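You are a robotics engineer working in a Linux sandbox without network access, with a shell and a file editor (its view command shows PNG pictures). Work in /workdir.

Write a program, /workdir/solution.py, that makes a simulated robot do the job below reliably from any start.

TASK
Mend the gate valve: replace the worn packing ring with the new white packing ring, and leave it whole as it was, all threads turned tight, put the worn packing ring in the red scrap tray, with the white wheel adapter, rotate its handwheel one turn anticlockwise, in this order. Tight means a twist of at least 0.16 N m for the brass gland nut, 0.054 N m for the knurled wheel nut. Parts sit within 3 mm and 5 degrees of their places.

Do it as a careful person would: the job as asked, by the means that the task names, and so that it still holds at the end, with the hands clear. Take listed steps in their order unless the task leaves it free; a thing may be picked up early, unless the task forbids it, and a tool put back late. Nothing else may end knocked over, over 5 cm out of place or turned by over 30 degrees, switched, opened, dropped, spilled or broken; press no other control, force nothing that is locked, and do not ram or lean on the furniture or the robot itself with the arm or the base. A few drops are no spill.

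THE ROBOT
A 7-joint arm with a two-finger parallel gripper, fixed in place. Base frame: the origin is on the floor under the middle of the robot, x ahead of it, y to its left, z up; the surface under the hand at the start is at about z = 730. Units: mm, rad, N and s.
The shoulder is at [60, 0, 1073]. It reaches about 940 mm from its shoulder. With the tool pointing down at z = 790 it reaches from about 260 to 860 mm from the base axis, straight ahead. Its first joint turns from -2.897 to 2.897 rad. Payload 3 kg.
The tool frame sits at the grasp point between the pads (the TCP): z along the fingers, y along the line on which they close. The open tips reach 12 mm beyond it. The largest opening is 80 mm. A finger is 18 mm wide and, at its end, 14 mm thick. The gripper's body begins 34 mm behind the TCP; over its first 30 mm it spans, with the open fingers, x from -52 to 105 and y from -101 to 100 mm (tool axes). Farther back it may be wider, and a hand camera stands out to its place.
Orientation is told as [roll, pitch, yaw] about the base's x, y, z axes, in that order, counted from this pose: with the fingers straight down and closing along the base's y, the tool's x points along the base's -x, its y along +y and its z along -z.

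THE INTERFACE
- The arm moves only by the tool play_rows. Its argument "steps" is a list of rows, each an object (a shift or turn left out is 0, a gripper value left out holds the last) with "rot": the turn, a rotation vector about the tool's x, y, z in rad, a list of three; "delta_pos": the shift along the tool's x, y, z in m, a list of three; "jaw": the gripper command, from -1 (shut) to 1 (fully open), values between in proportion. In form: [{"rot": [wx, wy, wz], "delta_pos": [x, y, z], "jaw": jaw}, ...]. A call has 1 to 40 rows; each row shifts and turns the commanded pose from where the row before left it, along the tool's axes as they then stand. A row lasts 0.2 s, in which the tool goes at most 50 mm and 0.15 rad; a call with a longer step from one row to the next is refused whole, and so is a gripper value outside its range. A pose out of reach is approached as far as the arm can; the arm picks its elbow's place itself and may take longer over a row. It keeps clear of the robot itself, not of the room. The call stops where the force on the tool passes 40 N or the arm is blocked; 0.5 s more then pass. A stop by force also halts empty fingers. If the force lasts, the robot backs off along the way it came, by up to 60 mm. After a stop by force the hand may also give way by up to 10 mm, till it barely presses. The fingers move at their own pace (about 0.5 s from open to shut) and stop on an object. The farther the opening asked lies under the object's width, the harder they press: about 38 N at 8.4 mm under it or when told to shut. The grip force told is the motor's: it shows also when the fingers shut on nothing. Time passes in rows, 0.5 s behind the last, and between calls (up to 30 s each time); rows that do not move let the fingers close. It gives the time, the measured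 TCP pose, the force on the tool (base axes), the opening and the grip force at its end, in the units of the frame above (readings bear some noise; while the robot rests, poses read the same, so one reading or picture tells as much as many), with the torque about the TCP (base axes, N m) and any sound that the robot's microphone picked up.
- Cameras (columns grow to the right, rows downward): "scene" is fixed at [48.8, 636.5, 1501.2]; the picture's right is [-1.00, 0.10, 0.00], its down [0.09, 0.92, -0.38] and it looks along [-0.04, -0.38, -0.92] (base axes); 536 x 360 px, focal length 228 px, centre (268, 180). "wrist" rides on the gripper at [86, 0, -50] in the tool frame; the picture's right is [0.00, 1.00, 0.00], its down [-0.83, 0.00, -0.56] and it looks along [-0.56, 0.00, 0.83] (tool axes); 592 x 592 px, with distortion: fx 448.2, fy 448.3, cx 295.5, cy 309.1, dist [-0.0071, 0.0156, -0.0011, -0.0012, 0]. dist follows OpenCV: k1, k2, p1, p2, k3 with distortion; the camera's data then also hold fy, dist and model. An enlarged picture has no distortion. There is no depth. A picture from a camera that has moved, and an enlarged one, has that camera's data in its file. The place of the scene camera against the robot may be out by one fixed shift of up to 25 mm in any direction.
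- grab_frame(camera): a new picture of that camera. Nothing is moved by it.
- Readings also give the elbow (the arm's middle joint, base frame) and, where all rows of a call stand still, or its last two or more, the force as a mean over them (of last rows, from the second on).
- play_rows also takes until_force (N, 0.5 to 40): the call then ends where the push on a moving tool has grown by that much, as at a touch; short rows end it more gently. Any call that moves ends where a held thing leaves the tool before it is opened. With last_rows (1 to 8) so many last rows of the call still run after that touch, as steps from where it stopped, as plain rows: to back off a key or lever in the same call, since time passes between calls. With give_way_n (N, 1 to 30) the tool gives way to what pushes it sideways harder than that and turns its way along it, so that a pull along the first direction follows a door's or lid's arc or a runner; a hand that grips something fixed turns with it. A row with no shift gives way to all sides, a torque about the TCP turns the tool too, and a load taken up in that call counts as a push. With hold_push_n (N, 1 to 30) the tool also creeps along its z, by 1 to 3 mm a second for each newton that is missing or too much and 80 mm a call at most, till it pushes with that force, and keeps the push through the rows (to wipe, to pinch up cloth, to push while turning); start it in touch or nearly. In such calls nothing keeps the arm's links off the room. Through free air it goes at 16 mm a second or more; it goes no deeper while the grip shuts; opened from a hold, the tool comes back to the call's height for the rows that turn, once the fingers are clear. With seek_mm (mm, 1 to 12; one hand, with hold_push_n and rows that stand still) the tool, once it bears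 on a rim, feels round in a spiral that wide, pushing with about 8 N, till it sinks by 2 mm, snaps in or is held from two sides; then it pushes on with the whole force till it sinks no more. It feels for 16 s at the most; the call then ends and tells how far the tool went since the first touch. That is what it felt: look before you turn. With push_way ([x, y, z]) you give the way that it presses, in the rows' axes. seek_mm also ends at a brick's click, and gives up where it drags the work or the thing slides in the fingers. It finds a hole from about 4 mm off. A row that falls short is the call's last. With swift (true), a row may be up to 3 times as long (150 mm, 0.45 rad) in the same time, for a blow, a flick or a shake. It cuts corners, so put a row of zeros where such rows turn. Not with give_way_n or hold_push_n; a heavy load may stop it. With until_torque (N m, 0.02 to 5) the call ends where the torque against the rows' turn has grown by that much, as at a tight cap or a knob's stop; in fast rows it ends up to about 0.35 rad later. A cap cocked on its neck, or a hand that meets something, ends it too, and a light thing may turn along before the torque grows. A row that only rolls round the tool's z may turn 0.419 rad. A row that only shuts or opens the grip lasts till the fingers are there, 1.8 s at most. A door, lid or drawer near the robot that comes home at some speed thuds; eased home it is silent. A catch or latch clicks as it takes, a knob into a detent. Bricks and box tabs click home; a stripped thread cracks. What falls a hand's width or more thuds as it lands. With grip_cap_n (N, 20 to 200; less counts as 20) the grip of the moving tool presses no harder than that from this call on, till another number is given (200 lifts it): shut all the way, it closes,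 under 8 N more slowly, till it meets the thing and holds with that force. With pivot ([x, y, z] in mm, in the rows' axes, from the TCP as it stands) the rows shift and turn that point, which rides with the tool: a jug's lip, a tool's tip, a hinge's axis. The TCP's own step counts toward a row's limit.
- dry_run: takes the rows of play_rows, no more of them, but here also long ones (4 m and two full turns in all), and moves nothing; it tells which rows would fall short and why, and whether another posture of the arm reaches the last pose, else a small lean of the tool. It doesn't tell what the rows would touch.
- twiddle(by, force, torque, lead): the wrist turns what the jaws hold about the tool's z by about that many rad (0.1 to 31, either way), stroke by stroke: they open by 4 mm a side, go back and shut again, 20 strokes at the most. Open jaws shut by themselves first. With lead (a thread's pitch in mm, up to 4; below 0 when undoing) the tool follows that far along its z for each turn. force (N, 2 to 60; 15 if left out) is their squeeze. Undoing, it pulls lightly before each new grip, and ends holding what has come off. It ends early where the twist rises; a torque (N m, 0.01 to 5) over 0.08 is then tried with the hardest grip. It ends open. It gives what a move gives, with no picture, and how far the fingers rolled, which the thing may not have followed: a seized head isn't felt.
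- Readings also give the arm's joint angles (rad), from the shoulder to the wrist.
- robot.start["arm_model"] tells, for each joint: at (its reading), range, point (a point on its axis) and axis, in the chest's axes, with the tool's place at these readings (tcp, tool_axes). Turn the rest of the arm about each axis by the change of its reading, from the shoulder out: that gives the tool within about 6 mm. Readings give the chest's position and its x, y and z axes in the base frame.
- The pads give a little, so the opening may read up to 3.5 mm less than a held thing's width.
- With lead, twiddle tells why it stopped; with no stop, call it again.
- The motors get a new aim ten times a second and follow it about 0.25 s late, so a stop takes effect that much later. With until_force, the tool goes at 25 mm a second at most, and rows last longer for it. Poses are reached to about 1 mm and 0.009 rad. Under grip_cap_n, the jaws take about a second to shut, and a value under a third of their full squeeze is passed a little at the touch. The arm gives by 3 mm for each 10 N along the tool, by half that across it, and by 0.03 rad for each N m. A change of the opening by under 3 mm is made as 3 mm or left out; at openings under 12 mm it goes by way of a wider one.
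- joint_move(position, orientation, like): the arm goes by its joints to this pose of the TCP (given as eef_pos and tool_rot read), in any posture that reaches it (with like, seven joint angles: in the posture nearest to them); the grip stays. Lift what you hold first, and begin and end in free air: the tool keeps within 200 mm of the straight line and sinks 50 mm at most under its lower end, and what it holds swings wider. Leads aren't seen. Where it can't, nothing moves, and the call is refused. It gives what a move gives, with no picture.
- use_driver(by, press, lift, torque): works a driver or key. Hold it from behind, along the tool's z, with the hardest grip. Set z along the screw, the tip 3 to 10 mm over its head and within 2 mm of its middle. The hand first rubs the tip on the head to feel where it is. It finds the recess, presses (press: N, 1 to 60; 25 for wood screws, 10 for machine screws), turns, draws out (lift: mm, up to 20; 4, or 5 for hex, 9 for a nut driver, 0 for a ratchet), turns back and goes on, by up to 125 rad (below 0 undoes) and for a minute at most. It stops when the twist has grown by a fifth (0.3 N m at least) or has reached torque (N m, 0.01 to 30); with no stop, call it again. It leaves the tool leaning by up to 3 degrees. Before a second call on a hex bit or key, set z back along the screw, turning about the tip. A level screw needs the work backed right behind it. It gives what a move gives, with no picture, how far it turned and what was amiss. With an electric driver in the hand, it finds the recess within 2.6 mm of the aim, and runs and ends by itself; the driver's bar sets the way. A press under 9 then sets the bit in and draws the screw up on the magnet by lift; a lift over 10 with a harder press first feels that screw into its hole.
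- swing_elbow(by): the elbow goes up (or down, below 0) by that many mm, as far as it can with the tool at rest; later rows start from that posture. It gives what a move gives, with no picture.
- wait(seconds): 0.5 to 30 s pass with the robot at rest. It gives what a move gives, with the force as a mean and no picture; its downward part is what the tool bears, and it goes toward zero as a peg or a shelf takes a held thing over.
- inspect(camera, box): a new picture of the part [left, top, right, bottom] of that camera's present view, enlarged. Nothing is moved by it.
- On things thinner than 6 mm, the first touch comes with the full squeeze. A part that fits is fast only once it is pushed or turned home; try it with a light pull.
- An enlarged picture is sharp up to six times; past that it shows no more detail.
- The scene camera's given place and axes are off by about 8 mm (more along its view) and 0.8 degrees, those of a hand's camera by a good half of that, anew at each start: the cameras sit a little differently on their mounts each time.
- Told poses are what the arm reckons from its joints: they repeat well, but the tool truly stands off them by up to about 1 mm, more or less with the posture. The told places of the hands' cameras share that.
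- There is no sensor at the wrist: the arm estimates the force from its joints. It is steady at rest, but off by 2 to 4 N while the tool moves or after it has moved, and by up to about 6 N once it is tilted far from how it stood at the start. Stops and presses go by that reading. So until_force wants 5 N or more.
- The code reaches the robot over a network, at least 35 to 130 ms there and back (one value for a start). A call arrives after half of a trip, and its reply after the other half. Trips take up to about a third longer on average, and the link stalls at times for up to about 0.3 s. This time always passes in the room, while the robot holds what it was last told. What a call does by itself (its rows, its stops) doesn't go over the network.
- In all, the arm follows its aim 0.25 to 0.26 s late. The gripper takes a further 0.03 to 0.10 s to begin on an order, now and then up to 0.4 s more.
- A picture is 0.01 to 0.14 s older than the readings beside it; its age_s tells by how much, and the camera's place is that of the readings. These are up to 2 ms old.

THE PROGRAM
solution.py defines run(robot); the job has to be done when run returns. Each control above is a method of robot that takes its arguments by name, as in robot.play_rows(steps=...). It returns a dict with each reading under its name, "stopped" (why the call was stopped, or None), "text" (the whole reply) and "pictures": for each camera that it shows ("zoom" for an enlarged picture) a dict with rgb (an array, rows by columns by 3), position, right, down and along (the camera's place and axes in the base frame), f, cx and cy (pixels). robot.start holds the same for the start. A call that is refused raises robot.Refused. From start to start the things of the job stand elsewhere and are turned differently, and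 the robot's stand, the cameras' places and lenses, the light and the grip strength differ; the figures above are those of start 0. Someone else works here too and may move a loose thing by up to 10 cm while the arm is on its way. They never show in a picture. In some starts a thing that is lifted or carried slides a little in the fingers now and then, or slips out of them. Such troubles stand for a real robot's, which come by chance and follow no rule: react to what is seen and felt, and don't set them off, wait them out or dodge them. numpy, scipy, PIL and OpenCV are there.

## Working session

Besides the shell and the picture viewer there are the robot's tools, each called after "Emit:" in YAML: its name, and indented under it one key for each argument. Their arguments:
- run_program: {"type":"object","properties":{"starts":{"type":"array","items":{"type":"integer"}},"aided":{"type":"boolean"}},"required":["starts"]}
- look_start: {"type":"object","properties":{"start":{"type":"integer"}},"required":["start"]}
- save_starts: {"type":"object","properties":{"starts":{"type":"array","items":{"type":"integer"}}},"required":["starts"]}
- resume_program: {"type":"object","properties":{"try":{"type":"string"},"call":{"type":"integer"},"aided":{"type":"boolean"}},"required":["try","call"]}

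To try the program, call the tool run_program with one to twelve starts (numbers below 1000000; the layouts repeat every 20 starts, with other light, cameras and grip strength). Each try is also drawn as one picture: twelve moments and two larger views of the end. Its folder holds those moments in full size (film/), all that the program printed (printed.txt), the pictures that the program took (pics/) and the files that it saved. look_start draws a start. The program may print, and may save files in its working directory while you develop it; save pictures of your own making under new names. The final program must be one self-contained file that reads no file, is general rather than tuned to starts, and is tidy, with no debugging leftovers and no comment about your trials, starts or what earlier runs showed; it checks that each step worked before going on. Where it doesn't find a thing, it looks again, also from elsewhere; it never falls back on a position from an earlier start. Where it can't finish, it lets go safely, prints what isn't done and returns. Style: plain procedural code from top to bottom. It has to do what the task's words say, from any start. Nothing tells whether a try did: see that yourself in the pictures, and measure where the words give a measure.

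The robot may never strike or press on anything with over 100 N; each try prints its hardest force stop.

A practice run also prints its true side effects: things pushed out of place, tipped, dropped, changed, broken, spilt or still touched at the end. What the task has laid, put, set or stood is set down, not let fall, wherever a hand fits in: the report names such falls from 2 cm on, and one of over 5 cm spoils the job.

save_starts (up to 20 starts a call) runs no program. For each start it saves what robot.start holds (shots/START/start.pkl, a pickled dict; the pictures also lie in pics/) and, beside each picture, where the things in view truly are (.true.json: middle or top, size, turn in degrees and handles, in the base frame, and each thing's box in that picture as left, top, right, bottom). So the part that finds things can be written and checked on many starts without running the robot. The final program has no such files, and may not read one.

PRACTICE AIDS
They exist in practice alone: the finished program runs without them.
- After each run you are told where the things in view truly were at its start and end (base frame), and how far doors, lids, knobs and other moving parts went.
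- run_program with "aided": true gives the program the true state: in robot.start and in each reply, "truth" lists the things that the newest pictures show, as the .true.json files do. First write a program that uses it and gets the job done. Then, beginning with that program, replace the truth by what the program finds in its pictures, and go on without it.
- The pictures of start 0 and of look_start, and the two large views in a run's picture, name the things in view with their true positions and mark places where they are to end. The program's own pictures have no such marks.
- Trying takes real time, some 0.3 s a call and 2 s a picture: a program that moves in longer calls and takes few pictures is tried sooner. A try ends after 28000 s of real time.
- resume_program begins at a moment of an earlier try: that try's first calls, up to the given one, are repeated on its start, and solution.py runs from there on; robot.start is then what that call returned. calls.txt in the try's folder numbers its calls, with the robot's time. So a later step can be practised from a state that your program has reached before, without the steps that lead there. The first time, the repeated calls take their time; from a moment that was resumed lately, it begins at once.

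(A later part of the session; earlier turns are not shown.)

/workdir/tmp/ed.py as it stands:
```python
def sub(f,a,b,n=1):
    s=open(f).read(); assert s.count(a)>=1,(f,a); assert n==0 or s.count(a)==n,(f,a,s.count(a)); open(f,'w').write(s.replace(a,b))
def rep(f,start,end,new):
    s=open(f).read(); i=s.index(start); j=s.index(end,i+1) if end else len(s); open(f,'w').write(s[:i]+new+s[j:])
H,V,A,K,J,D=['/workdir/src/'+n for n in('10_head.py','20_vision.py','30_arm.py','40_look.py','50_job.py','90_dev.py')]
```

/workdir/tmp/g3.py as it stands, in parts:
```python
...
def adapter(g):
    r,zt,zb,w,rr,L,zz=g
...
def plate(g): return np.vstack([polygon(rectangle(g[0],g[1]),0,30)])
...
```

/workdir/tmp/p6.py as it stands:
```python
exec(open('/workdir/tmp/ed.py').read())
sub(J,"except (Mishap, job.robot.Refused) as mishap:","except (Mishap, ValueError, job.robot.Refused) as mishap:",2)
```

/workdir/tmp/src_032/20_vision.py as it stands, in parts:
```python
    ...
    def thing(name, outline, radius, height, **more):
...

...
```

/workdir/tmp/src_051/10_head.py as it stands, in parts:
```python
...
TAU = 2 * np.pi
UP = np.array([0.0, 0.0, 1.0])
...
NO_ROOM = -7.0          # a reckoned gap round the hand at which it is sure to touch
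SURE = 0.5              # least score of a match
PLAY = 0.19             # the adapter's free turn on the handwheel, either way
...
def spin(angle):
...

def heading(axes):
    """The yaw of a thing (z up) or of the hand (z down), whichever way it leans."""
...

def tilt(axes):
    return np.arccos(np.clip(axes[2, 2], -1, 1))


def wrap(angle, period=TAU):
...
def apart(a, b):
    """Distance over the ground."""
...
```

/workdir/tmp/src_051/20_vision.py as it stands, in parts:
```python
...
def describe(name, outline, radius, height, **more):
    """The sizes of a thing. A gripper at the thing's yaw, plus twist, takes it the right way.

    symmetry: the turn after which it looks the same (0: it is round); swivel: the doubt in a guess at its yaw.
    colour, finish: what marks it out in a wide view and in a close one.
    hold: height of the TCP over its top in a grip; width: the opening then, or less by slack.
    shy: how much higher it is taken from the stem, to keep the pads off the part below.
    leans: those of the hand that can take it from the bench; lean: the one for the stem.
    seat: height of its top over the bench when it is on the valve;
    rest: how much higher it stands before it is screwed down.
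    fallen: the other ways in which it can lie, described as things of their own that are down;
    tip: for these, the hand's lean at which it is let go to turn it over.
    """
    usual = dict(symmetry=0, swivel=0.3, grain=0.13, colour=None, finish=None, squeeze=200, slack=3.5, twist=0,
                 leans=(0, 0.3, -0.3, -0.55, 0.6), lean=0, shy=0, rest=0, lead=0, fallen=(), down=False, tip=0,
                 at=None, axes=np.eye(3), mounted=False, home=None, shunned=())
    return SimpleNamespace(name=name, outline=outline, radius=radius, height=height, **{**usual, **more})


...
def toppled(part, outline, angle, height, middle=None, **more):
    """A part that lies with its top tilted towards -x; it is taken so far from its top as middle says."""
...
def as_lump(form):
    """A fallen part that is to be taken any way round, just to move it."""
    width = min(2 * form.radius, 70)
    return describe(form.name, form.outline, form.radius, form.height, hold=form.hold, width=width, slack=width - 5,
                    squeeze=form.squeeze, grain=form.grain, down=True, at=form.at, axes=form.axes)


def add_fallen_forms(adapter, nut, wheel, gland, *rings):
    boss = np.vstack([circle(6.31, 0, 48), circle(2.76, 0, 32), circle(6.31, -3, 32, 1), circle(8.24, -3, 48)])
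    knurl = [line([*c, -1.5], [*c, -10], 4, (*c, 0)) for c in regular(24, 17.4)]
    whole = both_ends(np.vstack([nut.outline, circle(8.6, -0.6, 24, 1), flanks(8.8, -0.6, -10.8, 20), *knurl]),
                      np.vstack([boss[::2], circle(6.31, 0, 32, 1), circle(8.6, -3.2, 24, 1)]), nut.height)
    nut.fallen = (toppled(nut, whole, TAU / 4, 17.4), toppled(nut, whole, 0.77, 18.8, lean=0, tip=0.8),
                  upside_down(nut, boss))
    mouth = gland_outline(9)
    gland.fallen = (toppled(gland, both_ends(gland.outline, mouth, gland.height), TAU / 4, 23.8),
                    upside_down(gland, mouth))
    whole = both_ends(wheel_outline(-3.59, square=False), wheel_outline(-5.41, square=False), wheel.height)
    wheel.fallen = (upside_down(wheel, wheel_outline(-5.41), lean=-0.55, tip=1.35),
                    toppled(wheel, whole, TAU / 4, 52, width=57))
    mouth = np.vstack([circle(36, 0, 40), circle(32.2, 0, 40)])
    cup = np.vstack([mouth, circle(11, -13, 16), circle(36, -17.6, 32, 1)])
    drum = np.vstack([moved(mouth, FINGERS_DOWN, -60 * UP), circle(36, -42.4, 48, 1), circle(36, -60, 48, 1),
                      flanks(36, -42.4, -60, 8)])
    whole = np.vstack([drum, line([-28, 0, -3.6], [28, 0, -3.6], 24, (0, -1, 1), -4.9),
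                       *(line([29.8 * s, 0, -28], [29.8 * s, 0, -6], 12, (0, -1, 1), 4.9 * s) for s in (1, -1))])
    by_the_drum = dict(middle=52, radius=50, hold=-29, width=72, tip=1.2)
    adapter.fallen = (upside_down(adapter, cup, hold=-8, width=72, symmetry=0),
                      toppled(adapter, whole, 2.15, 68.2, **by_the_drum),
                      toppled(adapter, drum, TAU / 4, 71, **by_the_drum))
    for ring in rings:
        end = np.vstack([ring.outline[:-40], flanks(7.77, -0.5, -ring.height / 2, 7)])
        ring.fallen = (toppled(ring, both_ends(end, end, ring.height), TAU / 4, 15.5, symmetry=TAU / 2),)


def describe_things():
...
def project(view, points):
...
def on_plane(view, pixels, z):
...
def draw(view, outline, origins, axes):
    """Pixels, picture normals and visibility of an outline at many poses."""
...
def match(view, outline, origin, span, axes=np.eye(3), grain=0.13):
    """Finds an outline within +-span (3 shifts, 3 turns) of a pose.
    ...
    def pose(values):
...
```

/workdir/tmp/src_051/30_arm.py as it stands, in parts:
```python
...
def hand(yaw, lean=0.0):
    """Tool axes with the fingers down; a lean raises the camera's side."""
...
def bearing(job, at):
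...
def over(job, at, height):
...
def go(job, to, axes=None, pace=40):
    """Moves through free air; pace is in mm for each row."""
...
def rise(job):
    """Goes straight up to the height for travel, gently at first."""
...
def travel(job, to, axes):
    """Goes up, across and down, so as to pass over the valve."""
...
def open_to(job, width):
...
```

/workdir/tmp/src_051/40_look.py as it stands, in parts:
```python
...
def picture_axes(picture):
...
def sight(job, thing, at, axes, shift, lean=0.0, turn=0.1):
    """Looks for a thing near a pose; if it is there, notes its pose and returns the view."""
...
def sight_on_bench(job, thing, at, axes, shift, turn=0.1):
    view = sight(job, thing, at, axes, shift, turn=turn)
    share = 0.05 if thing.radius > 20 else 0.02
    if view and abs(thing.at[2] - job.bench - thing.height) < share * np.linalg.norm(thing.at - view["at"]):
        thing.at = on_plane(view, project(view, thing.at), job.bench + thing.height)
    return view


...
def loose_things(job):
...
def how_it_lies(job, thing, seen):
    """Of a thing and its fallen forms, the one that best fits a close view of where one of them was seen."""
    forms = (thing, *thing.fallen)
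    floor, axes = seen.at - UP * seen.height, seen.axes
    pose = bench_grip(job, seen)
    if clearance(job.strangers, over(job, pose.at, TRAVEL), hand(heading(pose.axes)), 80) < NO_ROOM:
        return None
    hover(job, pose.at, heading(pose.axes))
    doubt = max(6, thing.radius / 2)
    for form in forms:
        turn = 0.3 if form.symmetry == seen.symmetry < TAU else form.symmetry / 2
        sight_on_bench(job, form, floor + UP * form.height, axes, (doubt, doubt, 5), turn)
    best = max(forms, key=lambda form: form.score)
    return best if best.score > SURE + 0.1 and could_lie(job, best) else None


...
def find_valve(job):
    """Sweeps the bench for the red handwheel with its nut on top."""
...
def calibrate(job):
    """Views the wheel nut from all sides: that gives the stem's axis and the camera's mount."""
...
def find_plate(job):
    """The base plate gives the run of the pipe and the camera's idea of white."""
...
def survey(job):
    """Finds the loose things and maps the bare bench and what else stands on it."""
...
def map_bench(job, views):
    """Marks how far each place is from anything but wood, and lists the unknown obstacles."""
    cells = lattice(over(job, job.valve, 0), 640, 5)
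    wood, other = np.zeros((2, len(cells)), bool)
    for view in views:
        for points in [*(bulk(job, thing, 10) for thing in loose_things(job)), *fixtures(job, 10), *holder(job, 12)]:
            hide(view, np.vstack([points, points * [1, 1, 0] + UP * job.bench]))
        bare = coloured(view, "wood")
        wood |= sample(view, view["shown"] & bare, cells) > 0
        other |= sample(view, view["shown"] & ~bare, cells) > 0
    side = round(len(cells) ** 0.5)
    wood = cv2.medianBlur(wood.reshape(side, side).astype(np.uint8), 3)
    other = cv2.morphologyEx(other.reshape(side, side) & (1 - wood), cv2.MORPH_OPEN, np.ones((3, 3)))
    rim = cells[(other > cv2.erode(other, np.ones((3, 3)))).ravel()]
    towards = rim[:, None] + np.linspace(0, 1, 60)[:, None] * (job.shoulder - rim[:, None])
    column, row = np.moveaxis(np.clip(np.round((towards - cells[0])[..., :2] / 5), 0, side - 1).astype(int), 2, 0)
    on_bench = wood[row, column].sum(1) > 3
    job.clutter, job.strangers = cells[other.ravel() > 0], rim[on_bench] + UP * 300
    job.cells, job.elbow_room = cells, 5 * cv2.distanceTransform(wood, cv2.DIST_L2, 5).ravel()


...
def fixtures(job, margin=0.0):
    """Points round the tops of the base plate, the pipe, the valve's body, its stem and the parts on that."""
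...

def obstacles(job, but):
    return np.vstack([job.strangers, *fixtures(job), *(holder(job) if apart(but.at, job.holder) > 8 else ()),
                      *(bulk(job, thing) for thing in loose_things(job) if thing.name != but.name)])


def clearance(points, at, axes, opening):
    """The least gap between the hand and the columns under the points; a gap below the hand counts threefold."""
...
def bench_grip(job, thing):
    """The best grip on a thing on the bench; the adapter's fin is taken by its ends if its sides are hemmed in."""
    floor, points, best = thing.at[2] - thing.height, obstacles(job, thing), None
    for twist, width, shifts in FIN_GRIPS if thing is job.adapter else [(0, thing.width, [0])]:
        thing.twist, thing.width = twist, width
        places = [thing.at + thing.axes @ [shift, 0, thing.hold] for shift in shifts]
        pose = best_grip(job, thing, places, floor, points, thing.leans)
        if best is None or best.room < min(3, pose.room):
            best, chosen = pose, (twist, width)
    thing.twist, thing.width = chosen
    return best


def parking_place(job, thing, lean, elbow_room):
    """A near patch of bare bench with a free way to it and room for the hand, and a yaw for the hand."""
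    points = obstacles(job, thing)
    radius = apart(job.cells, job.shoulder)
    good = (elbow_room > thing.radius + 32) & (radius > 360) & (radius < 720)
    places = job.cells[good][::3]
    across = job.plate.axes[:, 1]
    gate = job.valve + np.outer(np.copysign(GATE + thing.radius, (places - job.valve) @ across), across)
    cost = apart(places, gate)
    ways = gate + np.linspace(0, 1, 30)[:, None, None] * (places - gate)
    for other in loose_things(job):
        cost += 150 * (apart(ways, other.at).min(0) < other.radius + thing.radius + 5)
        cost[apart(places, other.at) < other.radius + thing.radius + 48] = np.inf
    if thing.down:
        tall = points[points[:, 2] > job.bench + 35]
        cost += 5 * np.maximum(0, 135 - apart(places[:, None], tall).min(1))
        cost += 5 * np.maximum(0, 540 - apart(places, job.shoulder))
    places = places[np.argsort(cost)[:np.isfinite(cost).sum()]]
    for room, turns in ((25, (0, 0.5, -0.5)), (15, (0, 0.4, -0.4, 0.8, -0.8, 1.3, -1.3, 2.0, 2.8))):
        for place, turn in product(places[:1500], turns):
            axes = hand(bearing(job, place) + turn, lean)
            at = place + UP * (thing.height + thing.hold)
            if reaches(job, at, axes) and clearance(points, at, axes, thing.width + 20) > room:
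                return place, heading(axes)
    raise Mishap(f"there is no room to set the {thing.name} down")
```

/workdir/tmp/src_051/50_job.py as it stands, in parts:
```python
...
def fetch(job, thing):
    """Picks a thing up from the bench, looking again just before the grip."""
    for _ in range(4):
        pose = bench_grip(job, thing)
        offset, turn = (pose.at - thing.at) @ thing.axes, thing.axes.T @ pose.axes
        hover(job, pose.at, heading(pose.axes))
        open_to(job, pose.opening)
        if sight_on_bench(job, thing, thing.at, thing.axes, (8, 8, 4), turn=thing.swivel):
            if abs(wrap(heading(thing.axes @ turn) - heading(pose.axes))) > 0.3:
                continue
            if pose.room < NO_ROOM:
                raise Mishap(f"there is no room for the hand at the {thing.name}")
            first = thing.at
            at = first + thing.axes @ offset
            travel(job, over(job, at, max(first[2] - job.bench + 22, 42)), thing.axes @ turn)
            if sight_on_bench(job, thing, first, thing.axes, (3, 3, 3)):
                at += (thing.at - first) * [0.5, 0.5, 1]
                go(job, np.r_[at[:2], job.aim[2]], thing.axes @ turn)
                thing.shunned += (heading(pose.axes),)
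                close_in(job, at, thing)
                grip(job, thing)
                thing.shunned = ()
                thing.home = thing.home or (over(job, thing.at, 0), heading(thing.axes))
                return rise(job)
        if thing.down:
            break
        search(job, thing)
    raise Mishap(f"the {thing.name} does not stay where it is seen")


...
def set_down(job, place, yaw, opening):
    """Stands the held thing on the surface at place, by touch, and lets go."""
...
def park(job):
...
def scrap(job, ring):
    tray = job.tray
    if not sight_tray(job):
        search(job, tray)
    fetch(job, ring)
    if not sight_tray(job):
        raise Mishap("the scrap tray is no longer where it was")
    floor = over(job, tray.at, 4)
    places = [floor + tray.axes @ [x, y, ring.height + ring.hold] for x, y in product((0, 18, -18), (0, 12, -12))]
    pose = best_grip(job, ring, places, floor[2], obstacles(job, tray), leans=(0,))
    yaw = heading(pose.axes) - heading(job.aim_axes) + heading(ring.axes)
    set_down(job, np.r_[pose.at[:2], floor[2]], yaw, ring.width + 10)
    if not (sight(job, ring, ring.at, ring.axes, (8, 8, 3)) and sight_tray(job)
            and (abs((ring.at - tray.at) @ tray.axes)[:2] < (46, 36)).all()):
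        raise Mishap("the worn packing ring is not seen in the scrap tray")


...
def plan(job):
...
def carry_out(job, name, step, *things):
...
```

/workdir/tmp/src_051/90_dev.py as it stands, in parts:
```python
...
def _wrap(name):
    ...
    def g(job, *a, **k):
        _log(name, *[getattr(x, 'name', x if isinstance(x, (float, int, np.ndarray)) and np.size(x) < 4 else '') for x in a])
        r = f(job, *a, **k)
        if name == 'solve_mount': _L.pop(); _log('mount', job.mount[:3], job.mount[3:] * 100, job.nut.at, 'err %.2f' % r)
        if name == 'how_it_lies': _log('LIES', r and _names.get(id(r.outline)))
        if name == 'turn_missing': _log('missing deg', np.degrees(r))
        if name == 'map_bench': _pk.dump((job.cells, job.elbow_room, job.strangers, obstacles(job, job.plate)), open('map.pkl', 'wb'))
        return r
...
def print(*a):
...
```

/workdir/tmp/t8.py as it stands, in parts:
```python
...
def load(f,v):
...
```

```bash
cd /workdir && cat > tmp/off.py <<'E'
import json,glob,sys,numpy as np,cv2
from PIL import Image,ImageDraw
src=''.join(open(f).read() for f in sorted(glob.glob('/workdir/src/[1-8]*.py')))
exec(src)
np.set_printoptions(precision=2,suppress=True,linewidth=200)
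def getview(run,n):
    f=glob.glob(f'/workdir/runs/{run}/pics/{n:03d}_[zw]*.json')[0]; j=json.load(open(f))
    rgb=np.array(Image.open(f[:-4]+'png').convert('RGB'))
    return dict(at=np.array(j['position']),axes=picture_axes(j),f=j['f'],centre=np.array([j['cx'],j['cy']]),white=np.array([.07,.08]),rgb=rgb,shown=np.ones(rgb.shape[:2],np.uint8))
def overlay(v,outline,at,axes,txt=''):
    im=Image.fromarray(v['rgb']); d=ImageDraw.Draw(im)
    p,n,s=draw(v,outline,at[None],axes[None])
    for (x,y),ok in zip(p[:,0].T,s[0]):
        if ok: d.ellipse([x-1.5,y-1.5,x+1.5,y+1.5],fill=(0,200,255))
    d.text((5,5),txt,fill=(0,255,0)); return im
def tiles(ims,out,S=500,cols=3):
    o=Image.new('RGB',(S*cols,S*((len(ims)+cols-1)//cols)))
    for i,m in enumerate(ims): o.paste(m.resize((S,S),Image.LANCZOS),(i%cols*S,i//cols*S))
    o.save(out)
T=describe_things()
E
cat > tmp/o1.py <<'E'
exec(open('/workdir/tmp/off.py').read())
form=T['adapter'].fallen[1]; ims=[]
at=np.array([552,500,730+form.height]); 
for n in (847,824,850,801,843,820):
    v=getview('051_start102',n)
    best=max((match(v,form.outline,at,[20,20,5,0,0,0.8],spin(a),form.grain) for a in np.arange(4)*TAU/4),key=lambda r:r[2])
    free=match(v,form.outline,best[0],[6,6,8,0.3,0.3,0.3],best[1],form.grain)
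    print(n,best[0],np.degrees(heading(best[1])).round(),round(best[2],2),'free',free[0],Rotation.from_matrix(free[1]).as_euler('xyz',degrees=True),round(free[2],2))
    ims.append(overlay(v,form.outline,best[0],best[1],f'{n} {best[2]:.2f}'))
tiles(ims,'/workdir/tmp/o1.png')
E
python3 tmp/o1.py
```

```text
847 [569.8  487.27 800.41] -30.0 0.57 free [576.37 488.24 806.02] [-11.16   8.74 -29.77] 0.84
824 [554.07 480.1  804.12] -19.0 0.35 free [560.9  485.72 809.81] [-16.13   5.8  -32.29] 0.76
850 [555.36 479.85 802.96] -20.0 0.36 free [563.4  484.45 804.23] [-15.46   8.48 -32.28] 0.87
801 [546.87 481.04 793.19] -151.0 0.25 free [553.7  477.46 801.91] [  -6.38  -14.67 -144.02] 0.29
843 [550.93 482.72 794.43] -127.0 0.28 free [554.89 483.26 800.4 ] [  -0.53  -16.04 -140.31] 0.31
820 [572.4  479.81 801.81] -24.0 0.55 free [573.28 473.74 804.55] [  8.2    8.7  -18.03] 0.82
```

View /workdir/tmp/o1.png

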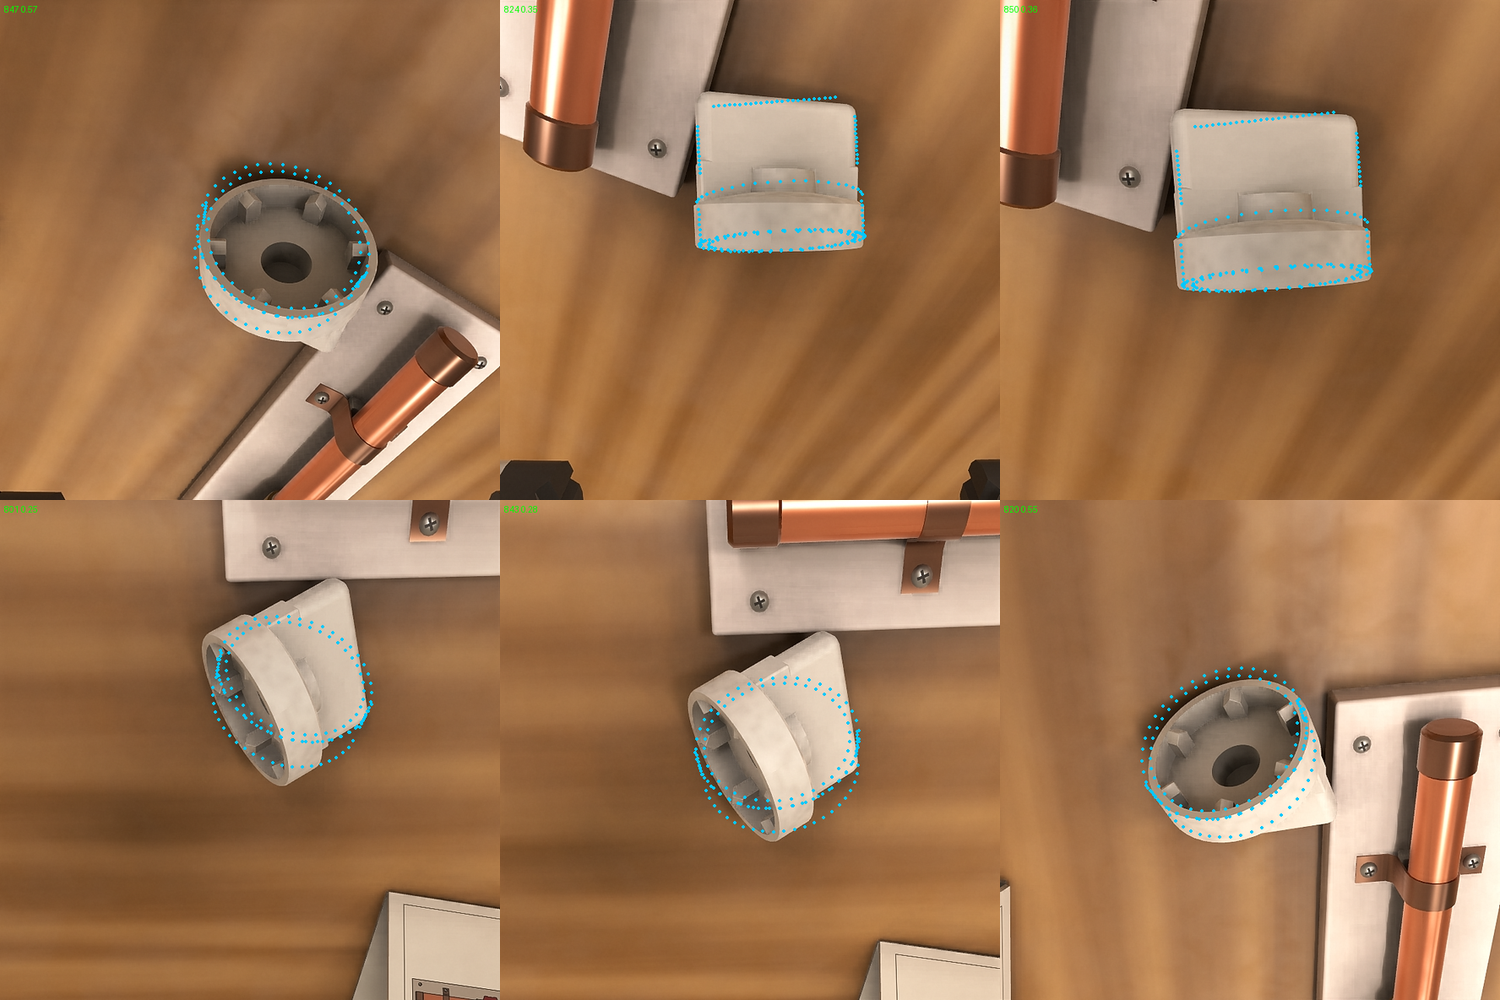

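```bash
cd /workdir && python3 - <<'E'
exec(open('tmp/ed.py').read())
sub(H,"SURE = 0.5 ","LEAN_BACK = 0.25        # unknown things, such as a leaflet, recede so much for each mm of height\nSURE = 0.5 ")
sub(V,"""    symmetry: the turn after which it looks the same (0: it is round); swivel: the doubt in a guess at its yaw.
""","""    symmetry: the turn after which it looks the same (0: it is round); swivel: the doubt in a guess at its yaw;
    slant: how far it may be tilted by lying against something.
""")
sub(V,"""    usual = dict(symmetry=0, swivel=0.3, grain=0.13, colour=None, finish=None, squeeze=200, slack=3.5, twist=0,
                 leans=(0, 0.3, -0.3, -0.55, 0.6), lean=0, shy=0, rest=0, lead=0, fallen=(), down=False, tip=0,
                 at=None, axes=np.eye(3), mounted=False, home=None, shunned=())""",
"""    usual = dict(symmetry=0, swivel=0.3, slant=0, grain=0.13, colour=None, finish=None, squeeze=200, slack=3.5,
                 twist=0, leans=(0, 0.3, -0.3, -0.55, 0.6), lean=0, shy=0, rest=0, lead=0, fallen=(), down=False,
                 tip=0, at=None, axes=np.eye(3), mounted=False, home=None, shunned=())""")
sub(V,"by_the_drum = dict(middle=52, radius=50, hold=-29, width=72, tip=1.2)","by_the_drum = dict(middle=52, radius=50, hold=-29, width=72, tip=1.2, slant=0.3)")
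sub(V,"squeeze=form.squeeze, grain=form.grain, down=True, at=form.at, axes=form.axes)","squeeze=form.squeeze, grain=form.grain, slant=form.slant, down=True, at=form.at, axes=form.axes)")
sub(K,"""    view = sight(job, thing, at, axes, shift, turn=turn)
    share = 0.05 if thing.radius > 20 else 0.02
    if view and abs(thing.at[2] - job.bench - thing.height) < share * np.linalg.norm(thing.at - view["at"]):
        thing.at = on_plane(view, project(view, thing.at), job.bench + thing.height)
""","""    view = sight(job, thing, at, axes, np.add(shift, 20 * thing.slant), thing.slant, turn)
    share = 0.05 if thing.radius > 20 else 0.02
    if view and abs(thing.at[2] - job.bench - thing.height) < share * np.linalg.norm(thing.at - view["at"]):
        if tilt(thing.axes) < 0.1:
            thing.at = on_plane(view, project(view, thing.at), job.bench + thing.height)
""")
sub(K,"clearance(job.strangers, over","clearance(job.slopes, over")
sub(K,"""    job.clutter, job.strangers = cells[other.ravel() > 0], rim[on_bench] + UP * 300
""","""    job.clutter, job.walls = cells[other.ravel() > 0], rim[on_bench] + UP * 300
    levels = (0, 35, 70, 120, 180, 300)
    job.slopes = np.vstack([rim[on_bench] + job.plate.axes @ [0, LEAN_BACK * low, high]
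                            for low, high in zip(levels, levels[1:])])
""")
sub(K,'''    """Marks how far each place is from anything but wood, and lists the unknown obstacles."""''',
'''    """Marks how far each place is from anything but wood, and lists the unknown obstacles, as walls and as slopes."""''')
sub(K,"""def obstacles(job, but):
    return np.vstack([job.strangers, *fixtures(job),""","""def obstacles(job, but, unknown):
    return np.vstack([unknown, *fixtures(job),""")
sub(K,"thing.at[2] - thing.height, obstacles(job, thing), None","thing.at[2] - thing.height, obstacles(job, thing, job.slopes), None")
sub(K,"    points = obstacles(job, thing)\n","    points = obstacles(job, thing, job.walls)\n")
sub(J,"obstacles(job, tray)","obstacles(job, tray, job.walls)")
sub(D,"job.strangers, obstacles(job, job.plate))","job.walls, obstacles(job, job.plate, job.slopes))")
E
grep -n "strangers" src/*.py; grep -n "axes" src/40_look.py | sed -n '/how_it/,$p' | head -0; sed -n '/^def how_it_lies/,/^def spot/p' src/40_look.py
python3 - <<'E'
import json,glob
import numpy as np
for f in glob.glob('/workdir/shots/17/pics/*scene.true.json'):
    for x in json.load(open(f)):
        if 'leaflet' in x['name']:
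            a=np.radians(x['yaw']); d=np.array([520,473])-np.array(x['centre'][:2]); print(x, 'wheel from the foot', -(d@[-np.sin(a),np.cos(a)])-96.5)
E
ls tmp/x_*.py
```

```text
def how_it_lies(job, thing, seen):
    """Of a thing and its fallen forms, the one that best fits a close view of where one of them was seen."""
    forms = (thing, *thing.fallen)
    floor, axes = seen.at - UP * seen.height, seen.axes
    pose = bench_grip(job, seen)
    if clearance(job.slopes, over(job, pose.at, TRAVEL), hand(heading(pose.axes)), 80) < NO_ROOM:
        return None
    hover(job, pose.at, heading(pose.axes))
    doubt = max(6, thing.radius / 2)
    for form in forms:
        turn = 0.3 if form.symmetry == seen.symmetry < TAU else form.symmetry / 2
        sight_on_bench(job, form, floor + UP * form.height, axes, (doubt, doubt, 5), turn)
    best = max(forms, key=lambda form: form.score)
    return best if best.score > SURE + 0.1 and could_lie(job, best) else None


def spot(job, thing):
tmp/x_stack.pyTraceback (most recent call last):
  File "<stdin>", line 5, in <module>
TypeError: string indices must be integers, not 'str'
```

```bash
cd /workdir && python3 - <<'E'
exec(open('tmp/ed.py').read())
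sub(V,"width=72, tip=1.2, slant=0.3)","width=72, tip=1.2)")
sub(V,"toppled(adapter, whole, 2.15, 68.2, **by_the_drum)","toppled(adapter, whole, 2.15, 68.2, slant=0.3, **by_the_drum)")
sub(K,"floor, axes = seen.at - UP * seen.height, seen.axes\n","floor, axes = seen.at - UP * seen.height, level(seen)\n")
sub(H,'''def tilt(axes):''','''def level(thing):
    """A thing's axes without their tilt."""
    return spin(heading(thing.axes))


def tilt(axes):''')
sub(J,"offset, turn = (pose.at - thing.at) @ thing.axes, thing.axes.T @ pose.axes","offset, turn = (pose.at - thing.at) @ thing.axes, level(thing).T @ pose.axes")
sub(J,"if abs(wrap(heading(thing.axes @ turn) - heading(pose.axes))) > 0.3:","if abs(wrap(heading(level(thing) @ turn) - heading(pose.axes))) > 0.3:")
sub(J,"""            first = thing.at
            at = first + thing.axes @ offset
            travel(job, over(job, at, max(first[2] - job.bench + 22, 42)), thing.axes @ turn)
            if sight_on_bench(job, thing, first, thing.axes, (3, 3, 3)):
                at += (thing.at - first) * [0.5, 0.5, 1]
                go(job, np.r_[at[:2], job.aim[2]], thing.axes @ turn)
""","""            at = thing.at + thing.axes @ offset
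            travel(job, over(job, at, max(thing.at[2] - job.bench + 22, 42)), level(thing) @ turn)
            if sight_on_bench(job, thing, thing.at, thing.axes, (3, 3, 3)):
                at += (thing.at + thing.axes @ offset - at) * [0.5, 0.5, 1]
                go(job, np.r_[at[:2], job.aim[2]], level(thing) @ turn)
""")
E
grep -n "spin(heading(thing.axes))\|\blevel\b" src/[1-8]*.py
python3 - <<'E'
import json,glob
import numpy as np
for f in glob.glob('/workdir/shots/17/pics/*scene.true.json'):
    t=json.load(open(f))
    for x in t['things']:
        if 'leaflet' in x['name']:
            a=np.radians(x['yaw']); d=np.array([520,473])-np.array(x['centre'][:2]); print(x, 'wheel from the foot', -(d@[-np.sin(a),np.cos(a)])-96.5)
E
grep -n "" runs/051_start102/calls.txt | sed -n '715,745p' | awk '{printf "%s %s %s | ", $1,$2,$4}'; cat runs/051_start102/pics/789_zoom.json
```

```text
src/10_head.py:56:def level(thing):
src/10_head.py:58:    return spin(heading(thing.axes))
src/20_vision.py:344:    level = np.log(cv2.GaussianBlur(view["rgb"].astype(np.float32), (0, 0), 1.5) + 6)
src/20_vision.py:345:    return level[..., :2] - level[..., 1:]
src/20_vision.py:385:    """The likeliest poses of a thing, level with centre, away from the places to avoid."""
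src/30_arm.py:257:        thing.at, thing.axes = over(job, thing.at, thing.height), spin(heading(thing.axes))
src/40_look.py:71:        axes, doubt = spin(heading(thing.axes)), 0.55 * thing.symmetry
src/40_look.py:132:    floor, axes = seen.at - UP * seen.height, level(seen)
src/40_look.py:303:    return thing.at + edge[:, :3] @ spin(heading(thing.axes)).T
src/50_job.py:18:        offset, turn = (pose.at - thing.at) @ thing.axes, level(thing).T @ pose.axes
src/50_job.py:22:            if abs(wrap(heading(level(thing) @ turn) - heading(pose.axes))) > 0.3:
src/50_job.py:27:            travel(job, over(job, at, max(thing.at[2] - job.bench + 22, 42)), level(thing) @ turn)
src/50_job.py:30:                go(job, np.r_[at[:2], job.aim[2]], level(thing) @ turn)
src/50_job.py:49:        axes = thing.axes if tilt(thing.axes) > 0.035 else spin(heading(thing.axes))
src/50_job.py:74:    thing.at, thing.axes = np.r_[thing.at[:2], place[2] + thing.height], spin(heading(thing.axes))
src/50_job.py:149:        level = job.at[2]
src/50_job.py:151:        if job.at[2] > level + 2.2:
715:715 1037.1 play_rows | 716:716 1037.9 play_rows | 717:717 1040.7 play_rows | 718:718 1041.6 play_rows | 719:719 1042.4 play_rows | 720:720 1043.2 play_rows | 721:721 1044.0 play_rows | 722:722 1045.0 play_rows | 723:723 1046.6 play_rows | 724:724 1047.6 play_rows | 725:725 1050.2 play_rows | 726:726 1051.4 play_rows | 727:727 1056.9 play_rows | 728:728 1058.3 wait | 729:729 1059.3 play_rows | 730:730 1063.7 play_rows | 731:731 1063.8 inspect | 732:732 1066.2 play_rows | 733:733 1066.3 inspect | 734:734 1068.3 play_rows | 735:735 1069.6 play_rows | 736:736 1069.7 inspect | 737:737 1070.6 inspect | 738:738 1073.3 inspect | 739:739 1075.8 inspect | 740:740 1078.3 inspect | 741:741 1081.3 inspect | 742:742 1082.0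 inspect | 743:743 1083.3 inspect | 744:744 1085.7 inspect | 745:745 1088.2 inspect | {"position": [322.8, 473.9, 952.0], "right": [-0.8738, 0.4863, 0.0027], "down": [0.4033, 0.7215, 0.5628], "along": [0.2717, 0.4928, -0.8266], "f": 772.0, "cx": 345.3, "cy": 234.4, "age_s": 0.017}
```

```bash
cd /workdir && sed -i 's/spin(heading(thing.axes))/level(thing)/' src/30_arm.py src/40_look.py src/50_job.py && python3 - <<'E'
exec(open('tmp/ed.py').read())
sub(V,'''    level = np.log(cv2.GaussianBlur(view["rgb"].astype(np.float32), (0, 0), 1.5) + 6)
    return level[..., :2] - level[..., 1:]''','''    logs = np.log(cv2.GaussianBlur(view["rgb"].astype(np.float32), (0, 0), 1.5) + 6)
    return logs[..., :2] - logs[..., 1:]''')
sub(J,"        level = job.at[2]\n","        before = job.at[2]\n")
sub(J,"job.at[2] > level + 2.2","job.at[2] > before + 2.2")
E
cat > tmp/x_leaf.py <<'E'

def extra(job):
    global pick_out
    steps = plan(job)
    if job.reading['time'] > 100:
        open_to(job, 80); travel(job, np.array([330., 470., 1060.]), hand(bearing(job, job.at)))
        find_valve(job); calibrate(job); find_plate(job)
        real = pick_out
        job.new.at = np.array([187., 753., 752.]); job.adapter.at = np.array([550., 490., 800.]); job.adapter.radius = 60
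        pick_out = lambda job, thing, *a: True if thing is not job.tray else real(job, thing, *a)
        survey(job); pick_out = real; job.adapter.radius = 36; job.new.mounted = True
        job.adapter.at = np.array([560., 500., 790.]); job.adapter.home = (np.array([597., 516., job.bench]), np.radians(27))
        print(carry_out(job, *steps[-1]))
        return
    for s in steps[:3]:
        carry_out(job, *s)
    def near(job, t, gap, skew):
        fetch(job, t); rise(job)
        q = (job.walls - job.valve) @ job.plate.axes
        ok = (q[:, 1] > 150) & (q[:, 1] < 420) & (abs(q[:, 0]) < 150)
        front = [q[ok & (abs(q[:, 0] - a) < 8), 1].min(initial=999) for a in range(-140, 141, 20)]
        cands = [job.valve + job.plate.axes @ [a, f - gap, 0] for a, f in zip(range(-140, 141, 20), front) if f < 330]
        others = [o for o in loose_things(job) if o is not t]
        to = max(cands, key=lambda p: min(apart(p, o.at) - o.radius for o in others) - 5 * max(0, apart(p, job.shoulder) - 750))
        to = over(job, to, 0); print('place', t.name, to.round(), np.round(front))
        set_down(job, to, heading(job.plate.axes) + TAU / 4 + skew - heading(job.aim_axes) + heading(t.axes), t.width + 16)
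        t.at = t.at - 70 * job.plate.axes[:, 1]
    def again(job, t):
        fetch(job, t); park(job)
    for t, gap, skew in ((job.wheel, 45, 0), (job.nut, 42, 0), (job.wheel, 85, 0.4)):
        print(carry_out(job, 'near', near, t, gap, skew), carry_out(job, 'again', again, t))
E
python3 tmp/build.py --extra tmp/x_leaf.py; awk 'length>120{print FILENAME": "FNR}' src/[1-8]*.py
```

```text
1725 lines
```

Emit:
run_program:
  starts: [97,88,81]
  aided: true

```text
start 97: the program ran to its end; ended at 766 s after 593 calls; force stops 0; side effects: none; picture: runs/052_start97/film.png
truly, at the start (base frame, mm): red practice handwheel middle [329.0, 371.0, 855.0], turned -45.0 degrees; knurled wheel nut middle [329.0, 371.0, 866.0], turned -45.0 degrees; red scrap tray top [376.0, 513.0, 734.0], turned -147.0 degrees; white wheel adapter middle [752.0, 231.0, 760.0], turned -163.0 degrees
truly, at the end (base frame, mm): brass gland nut middle [329.0, 371.0, 824.0], turned -45.0 degrees; red practice handwheel middle [504.0, 425.0, 735.0], turned -76.0 degrees; red scrap tray top [376.0, 513.0, 734.0], turned -147.0 degrees; leaflet middle [596.0, 591.0, 863.0], turned -46.0 degrees; red scrap tray middle [376.0, 513.0, 743.0], turned -147.0 degrees
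truly, parts that move: brass valve stem turns from 0 (shut) to 1440 (open) degrees: -0 at the start, -0 to 0.1 on the way, 0 at the end; blue kit box inner wall turns from 90 (shut) to 0 (open) degrees: 0 at the start, 0 to 0 on the way, 0 at the end; blue kit box wall top turns from 90 (shut) to 0 (open) degrees: 0 at the start, 0 to 0 on the way, 0 at the end; blue kit box front wall turns from 90 (shut) to 0 (open) degrees: -0 at the start, -0 to -0 on the way, -0 at the end; blue kit box right front ear turns from 90 (shut) to 0 (open) degrees: 0 at the start, 0 to 0 on the way, 0 at the end; blue kit box left front ear turns from 90 (shut) to 0 (open) degrees: 0 at the start, 0 to 0 on the way, 0 at the end; blue kit box right side turns from 90 (shut) to 0 (open) degrees: 0 at the start, 0 to 0 on the way, 0 at the end
place handwheel [573. 418. 730.] [255. 251. 251. 251. 251. 251. 251. 251. 251. 251. 251. 251. 251. 251. 251.]
True True
place wheel nut [575. 421. 730.] [255. 251. 251. 251. 251. 251. 251. 251. 251. 251. 251. 251. 251. 251. 251.]
Trouble with 'again': the wheel nut slipped out of the fingers.
Trouble with 'again': the wheel nut does not stay where it is seen.
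True True
Trouble with 'near': the handwheel slipped out of the fingers.
place handwheel [545. 390. 730.] [255. 251. 251. 251. 251. 251. 251. 251. 251. 251. 251. 251. 251. 251. 251.]
True True

start 88: the program ran to its end; ended at 410 s after 390 calls; force stops 0; side effects: none; picture: runs/052_start88/film.png
truly, at the start (base frame, mm): white packing ring middle [187.0, 612.0, 748.0], turned -45.0 degrees; brass gland nut middle [364.0, 407.0, 824.0], turned -45.0 degrees; red practice handwheel middle [364.0, 407.0, 855.0], turned -45.0 degrees; knurled wheel nut middle [364.0, 407.0, 866.0], turned -45.0 degrees; red scrap tray top [393.0, 606.0, 734.0], turned -10.0 degrees; white wheel adapter middle [534.0, 508.0, 760.0], turned 17.0 degrees
truly, at the end (base frame, mm): brass gland nut middle [364.0, 407.0, 824.0], turned -45.0 degrees; red practice handwheel middle [621.0, 467.0, 735.0], turned -75.0 degrees; knurled wheel nut middle [516.0, 589.0, 737.0], turned 159.0 degrees; red scrap tray top [393.0, 606.0, 734.0], turned -10.0 degrees; white wheel adapter middle [533.0, 509.0, 760.0], turned 18.0 degrees; leaflet middle [632.0, 661.0, 863.0], turned -48.0 degrees; red scrap tray middle [393.0, 606.0, 743.0], turned -10.0 degrees
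truly, parts that move: brass valve stem turns from 0 (shut) to 1440 (open) degrees: -0 at the start, -0 to 1.7 on the way, 1.7 at the end
place handwheel [621. 466. 731.] [287. 287. 287. 283. 283. 279. 279. 279. 304. 300. 276. 272. 272. 272. 268.]
Trouble with 'again': there is no room for the hand at the handwheel.
Trouble with 'again': there is no room for the hand at the handwheel.
Trouble with 'again': there is no room for the hand at the handwheel.
Trouble with 'again': there is no room for the hand at the handwheel.
Trouble with 'again': there is no room for the hand at the handwheel.
Trouble with 'again': there is no room for the hand at the handwheel.
Trouble with 'again': there is no room for the hand at the handwheel.
Trouble with 'again': there is no room for the hand at the handwheel.
True False
place wheel nut [517. 589. 731.] [287. 287. 287. 283. 283. 279. 279. 279. 304. 300. 276. 272. 272. 272. 268.]
Trouble with 'again': there is no room for the hand at the wheel nut.
Trouble with 'again': there is no room for the hand at the wheel nut.
Trouble with 'again': there is no room for the hand at the wheel nut.
Trouble with 'again': there is no room for the hand at the wheel nut.
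Trouble with 'again': there is no room for the hand at the wheel nut.
Trouble with 'again': there is no room for the hand at the wheel nut.
Trouble with 'again': there is no room for the hand at the wheel nut.
Trouble with 'again': there is no room for the hand at the wheel nut.
True False
Trouble with 'near': there is no room for the hand at the handwheel.
Trouble with 'near': there is no room for the hand at the handwheel.
Trouble with 'near': there is no room for the hand at the handwheel.
Trouble with 'near': there is no room for the hand at the handwheel.
Trouble with 'near': there is no room for the hand at the handwheel.
Trouble with 'near': there is no room for the hand at the handwheel.
Trouble with 'near': there is no room for the hand at the handwheel.
Trouble with 'near': there is no room for the hand at the handwheel.
Trouble with 'again': there is no room for the hand at the handwheel.
Trouble with 'again': there is no room for the hand at the handwheel.
Trouble with 'again': there is no room for the hand at the handwheel.
Trouble with 'again': there is no room for the hand at the handwheel.
Trouble with 'again': there is no room for the hand at the handwheel.
Trouble with 'again': there is no room for the hand at the handwheel.
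Trouble with 'again': there is no room for the hand at the handwheel.
Trouble with 'again': there is no room for the hand at the handwheel.
False False

start 81: the program ran to its end; ended at 1648 s after 1061 calls; force stops 0; side effects: none; picture: runs/052_start81/film.png
truly, at the start (base frame, mm): white packing ring middle [465.0, 350.0, 748.0], turned -90.0 degrees; brass gland nut middle [445.0, 80.0, 824.0], turned -90.0 degrees; red practice handwheel middle [445.0, 80.0, 855.0], turned -90.0 degrees; knurled wheel nut middle [445.0, 80.0, 866.0], turned -90.0 degrees; red scrap tray top [576.0, 210.0, 734.0], turned 145.0 degrees; white wheel adapter middle [545.0, 11.0, 760.0], turned 108.0 degrees; brass valve stem middle [445.0, 80.0, 839.0], turned to -0.0 degrees (shut 0.0, open 1440.0); red scrap tray middle [576.0, 210.0, 743.0], turned 145.0 degrees; leaflet middle [787.0, 172.0, 863.0], turned -98.0 degrees
truly, at the end (base frame, mm): brass gland nut middle [445.0, 80.0, 824.0], turned -90.0 degrees; red practice handwheel middle [700.0, -39.0, 735.0], turned -120.0 degrees; red scrap tray top [576.0, 210.0, 734.0], turned 145.0 degrees; white wheel adapter middle [545.0, 11.0, 760.0], turned 108.0 degrees; leaflet middle [819.0, 182.0, 863.0], turned -89.0 degrees; red scrap tray middle [576.0, 210.0, 743.0], turned 145.0 degrees
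truly, parts that move: brass valve stem turns from 0 (shut) to 1440 (open) degrees: -0 at the start, -0 to 0.1 on the way, 0.1 at the end; blue kit box inner wall turns from 90 (shut) to 0 (open) degrees: 0 at the start, 0 to 0 on the way, 0 at the end; blue kit box wall top turns from 90 (shut) to 0 (open) degrees: 0 at the start, 0 to 0 on the way, 0 at the end; blue kit box left front ear turns from 90 (shut) to 0 (open) degrees: 0 at the start, 0 to 0 on the way, 0 at the end; blue kit box front wall turns from 90 (shut) to 0 (open) degrees: -0 at the start, -0 to -0 on the way, -0 at the end
place handwheel [700. -39. 730.] [256. 255. 250. 250. 245. 240. 240. 235. 235. 235. 230. 225. 225. 300. 999.]
Trouble with 'again': the arm fell short of its aim (out of reach).
Trouble with 'again': there is no room for the hand at the handwheel.
Trouble with 'again': there is no room for the hand at the handwheel.
Trouble with 'again': there is no room for the hand at the handwheel.
Trouble with 'again': there is no room for the hand at the handwheel.
Trouble with 'again': there is no room for the hand at the handwheel.
Trouble with 'again': there is no room for the hand at the handwheel.
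Trouble with 'again': there is no room for the hand at the handwheel.
True False
place wheel nut [638.  81. 730.] [256. 255. 250. 250. 245. 240. 240. 235. 235. 235. 230. 225. 225. 300. 999.]
Trouble with 'near': the wheel nut slipped out of the fingers.
Trouble with 'near': the wheel nut slipped out of the fingers.
Trouble with 'near': the wheel nut slipped out of the fingers.
Trouble with 'near': the wheel nut slipped out of the fingers.
Trouble with 'near': the wheel nut slipped out of the fingers.
place wheel nut [638.  81. 730.] [256. 255. 250. 250. 245. 240. 240. 235. 235. 235. 230. 225. 225. 300. 999.]
True True
Trouble with 'near': there is no room for the hand at the handwheel.
Trouble with 'near': there is no room for the hand at the handwheel.
Trouble with 'near': there is no room for the hand at the handwheel.
Trouble with 'near': there is no room for the hand at the handwheel.
Trouble with 'near': there is no room for the hand at the handwheel.
Trouble with 'near': there is no room for the hand at the handwheel.
Trouble with 'near': there is no room for the hand at the handwheel.
Trouble with 'near': there is no room for the hand at the handwheel.
Trouble with 'again': there is no room for the hand at the handwheel.
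Trouble with 'again': there is no room for the hand at the handwheel.
Trouble with 'again': there is no room for the hand at the handwheel.
Trouble with 'again': there is no room for the hand at the handwheel.
Trouble with 'again': there is no room for the hand at the handwheel.
Trouble with 'again': there is no room for the hand at the handwheel.
Trouble with 'again': there is no room for the hand at the handwheel.
Trouble with 'again': there is no room for the hand at the handwheel.
False False
```

Emit:
resume_program:
  try: "051_start102"
  call: 731
  aided: true

```text
start 102: the program ran to its end; ended at 1064 s after 0 calls; force stops 0; side effects: none; picture: runs/053_start102/film.png
truly, at the start (base frame, mm): brass gland nut middle [364.0, 548.0, 824.0], turned -45.0 degrees; red practice handwheel middle [364.0, 548.0, 855.0], turned -45.0 degrees; knurled wheel nut middle [364.0, 548.0, 866.0], turned -45.0 degrees; red scrap tray top [155.0, 586.0, 734.0], turned 147.0 degrees; white wheel adapter middle [597.0, 516.0, 760.0], turned 27.0 degrees; brass valve stem middle [364.0, 548.0, 839.0], turned to -0.0 degrees (shut 0.0, open 1440.0); red scrap tray middle [155.0, 586.0, 743.0], turned 147.0 degrees
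truly, at the end (base frame, mm): brass gland nut middle [364.0, 548.0, 824.0], turned 122.0 degrees; red practice handwheel middle [364.0, 548.0, 855.0], turned -46.0 degrees; knurled wheel nut middle [364.0, 548.0, 866.0], turned -6.0 degrees; red scrap tray top [155.0, 586.0, 734.0], turned 147.0 degrees; white wheel adapter middle [542.0, 489.0, 758.0], turned -121.0 degrees; brass valve stem middle [364.0, 548.0, 839.0], turned to 359.7 degrees (shut 0.0, open 1440.0); red scrap tray middle [155.0, 586.0, 743.0], turned 147.0 degrees; leaflet middle [554.0, 842.0, 863.0], turned -56.0 degrees
truly, parts that move: brass valve stem turns from 0 (shut) to 1440 (open) degrees: -0 at the start, -0 to 359.7 on the way, 359.7 at the end; blue kit box inner wall turns from 90 (shut) to 0 (open) degrees: 0 at the start, 0 to 0 on the way, 0 at the end; blue kit box wall top turns from 90 (shut) to 0 (open) degrees: 0 at the start, 0 to 0 on the way, 0 at the end; blue kit box front wall turns from 90 (shut) to 0 (open) degrees: -0 at the start, -0 to -0 on the way, -0 at the end; blue kit box right front ear turns from 90 (shut) to 0 (open) degrees: 0 at the start, 0 to 0 on the way, 0 at the end; blue kit box left front ear turns from 90 (shut) to 0 (open) degrees: 0 at the start, 0 to 0 on the way, 0 at the end
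Traceback (most recent call last):
  File "solution.py", line 1678, in run
    job = begin(robot)
  File "solution.py", line 1560, in begin
    job.lens = robot.start["pictures"]["wrist"]
               ~~~~~~~~~~~~~~~~~~~~~~~^^^^^^^^^
KeyError: 'wrist'
```

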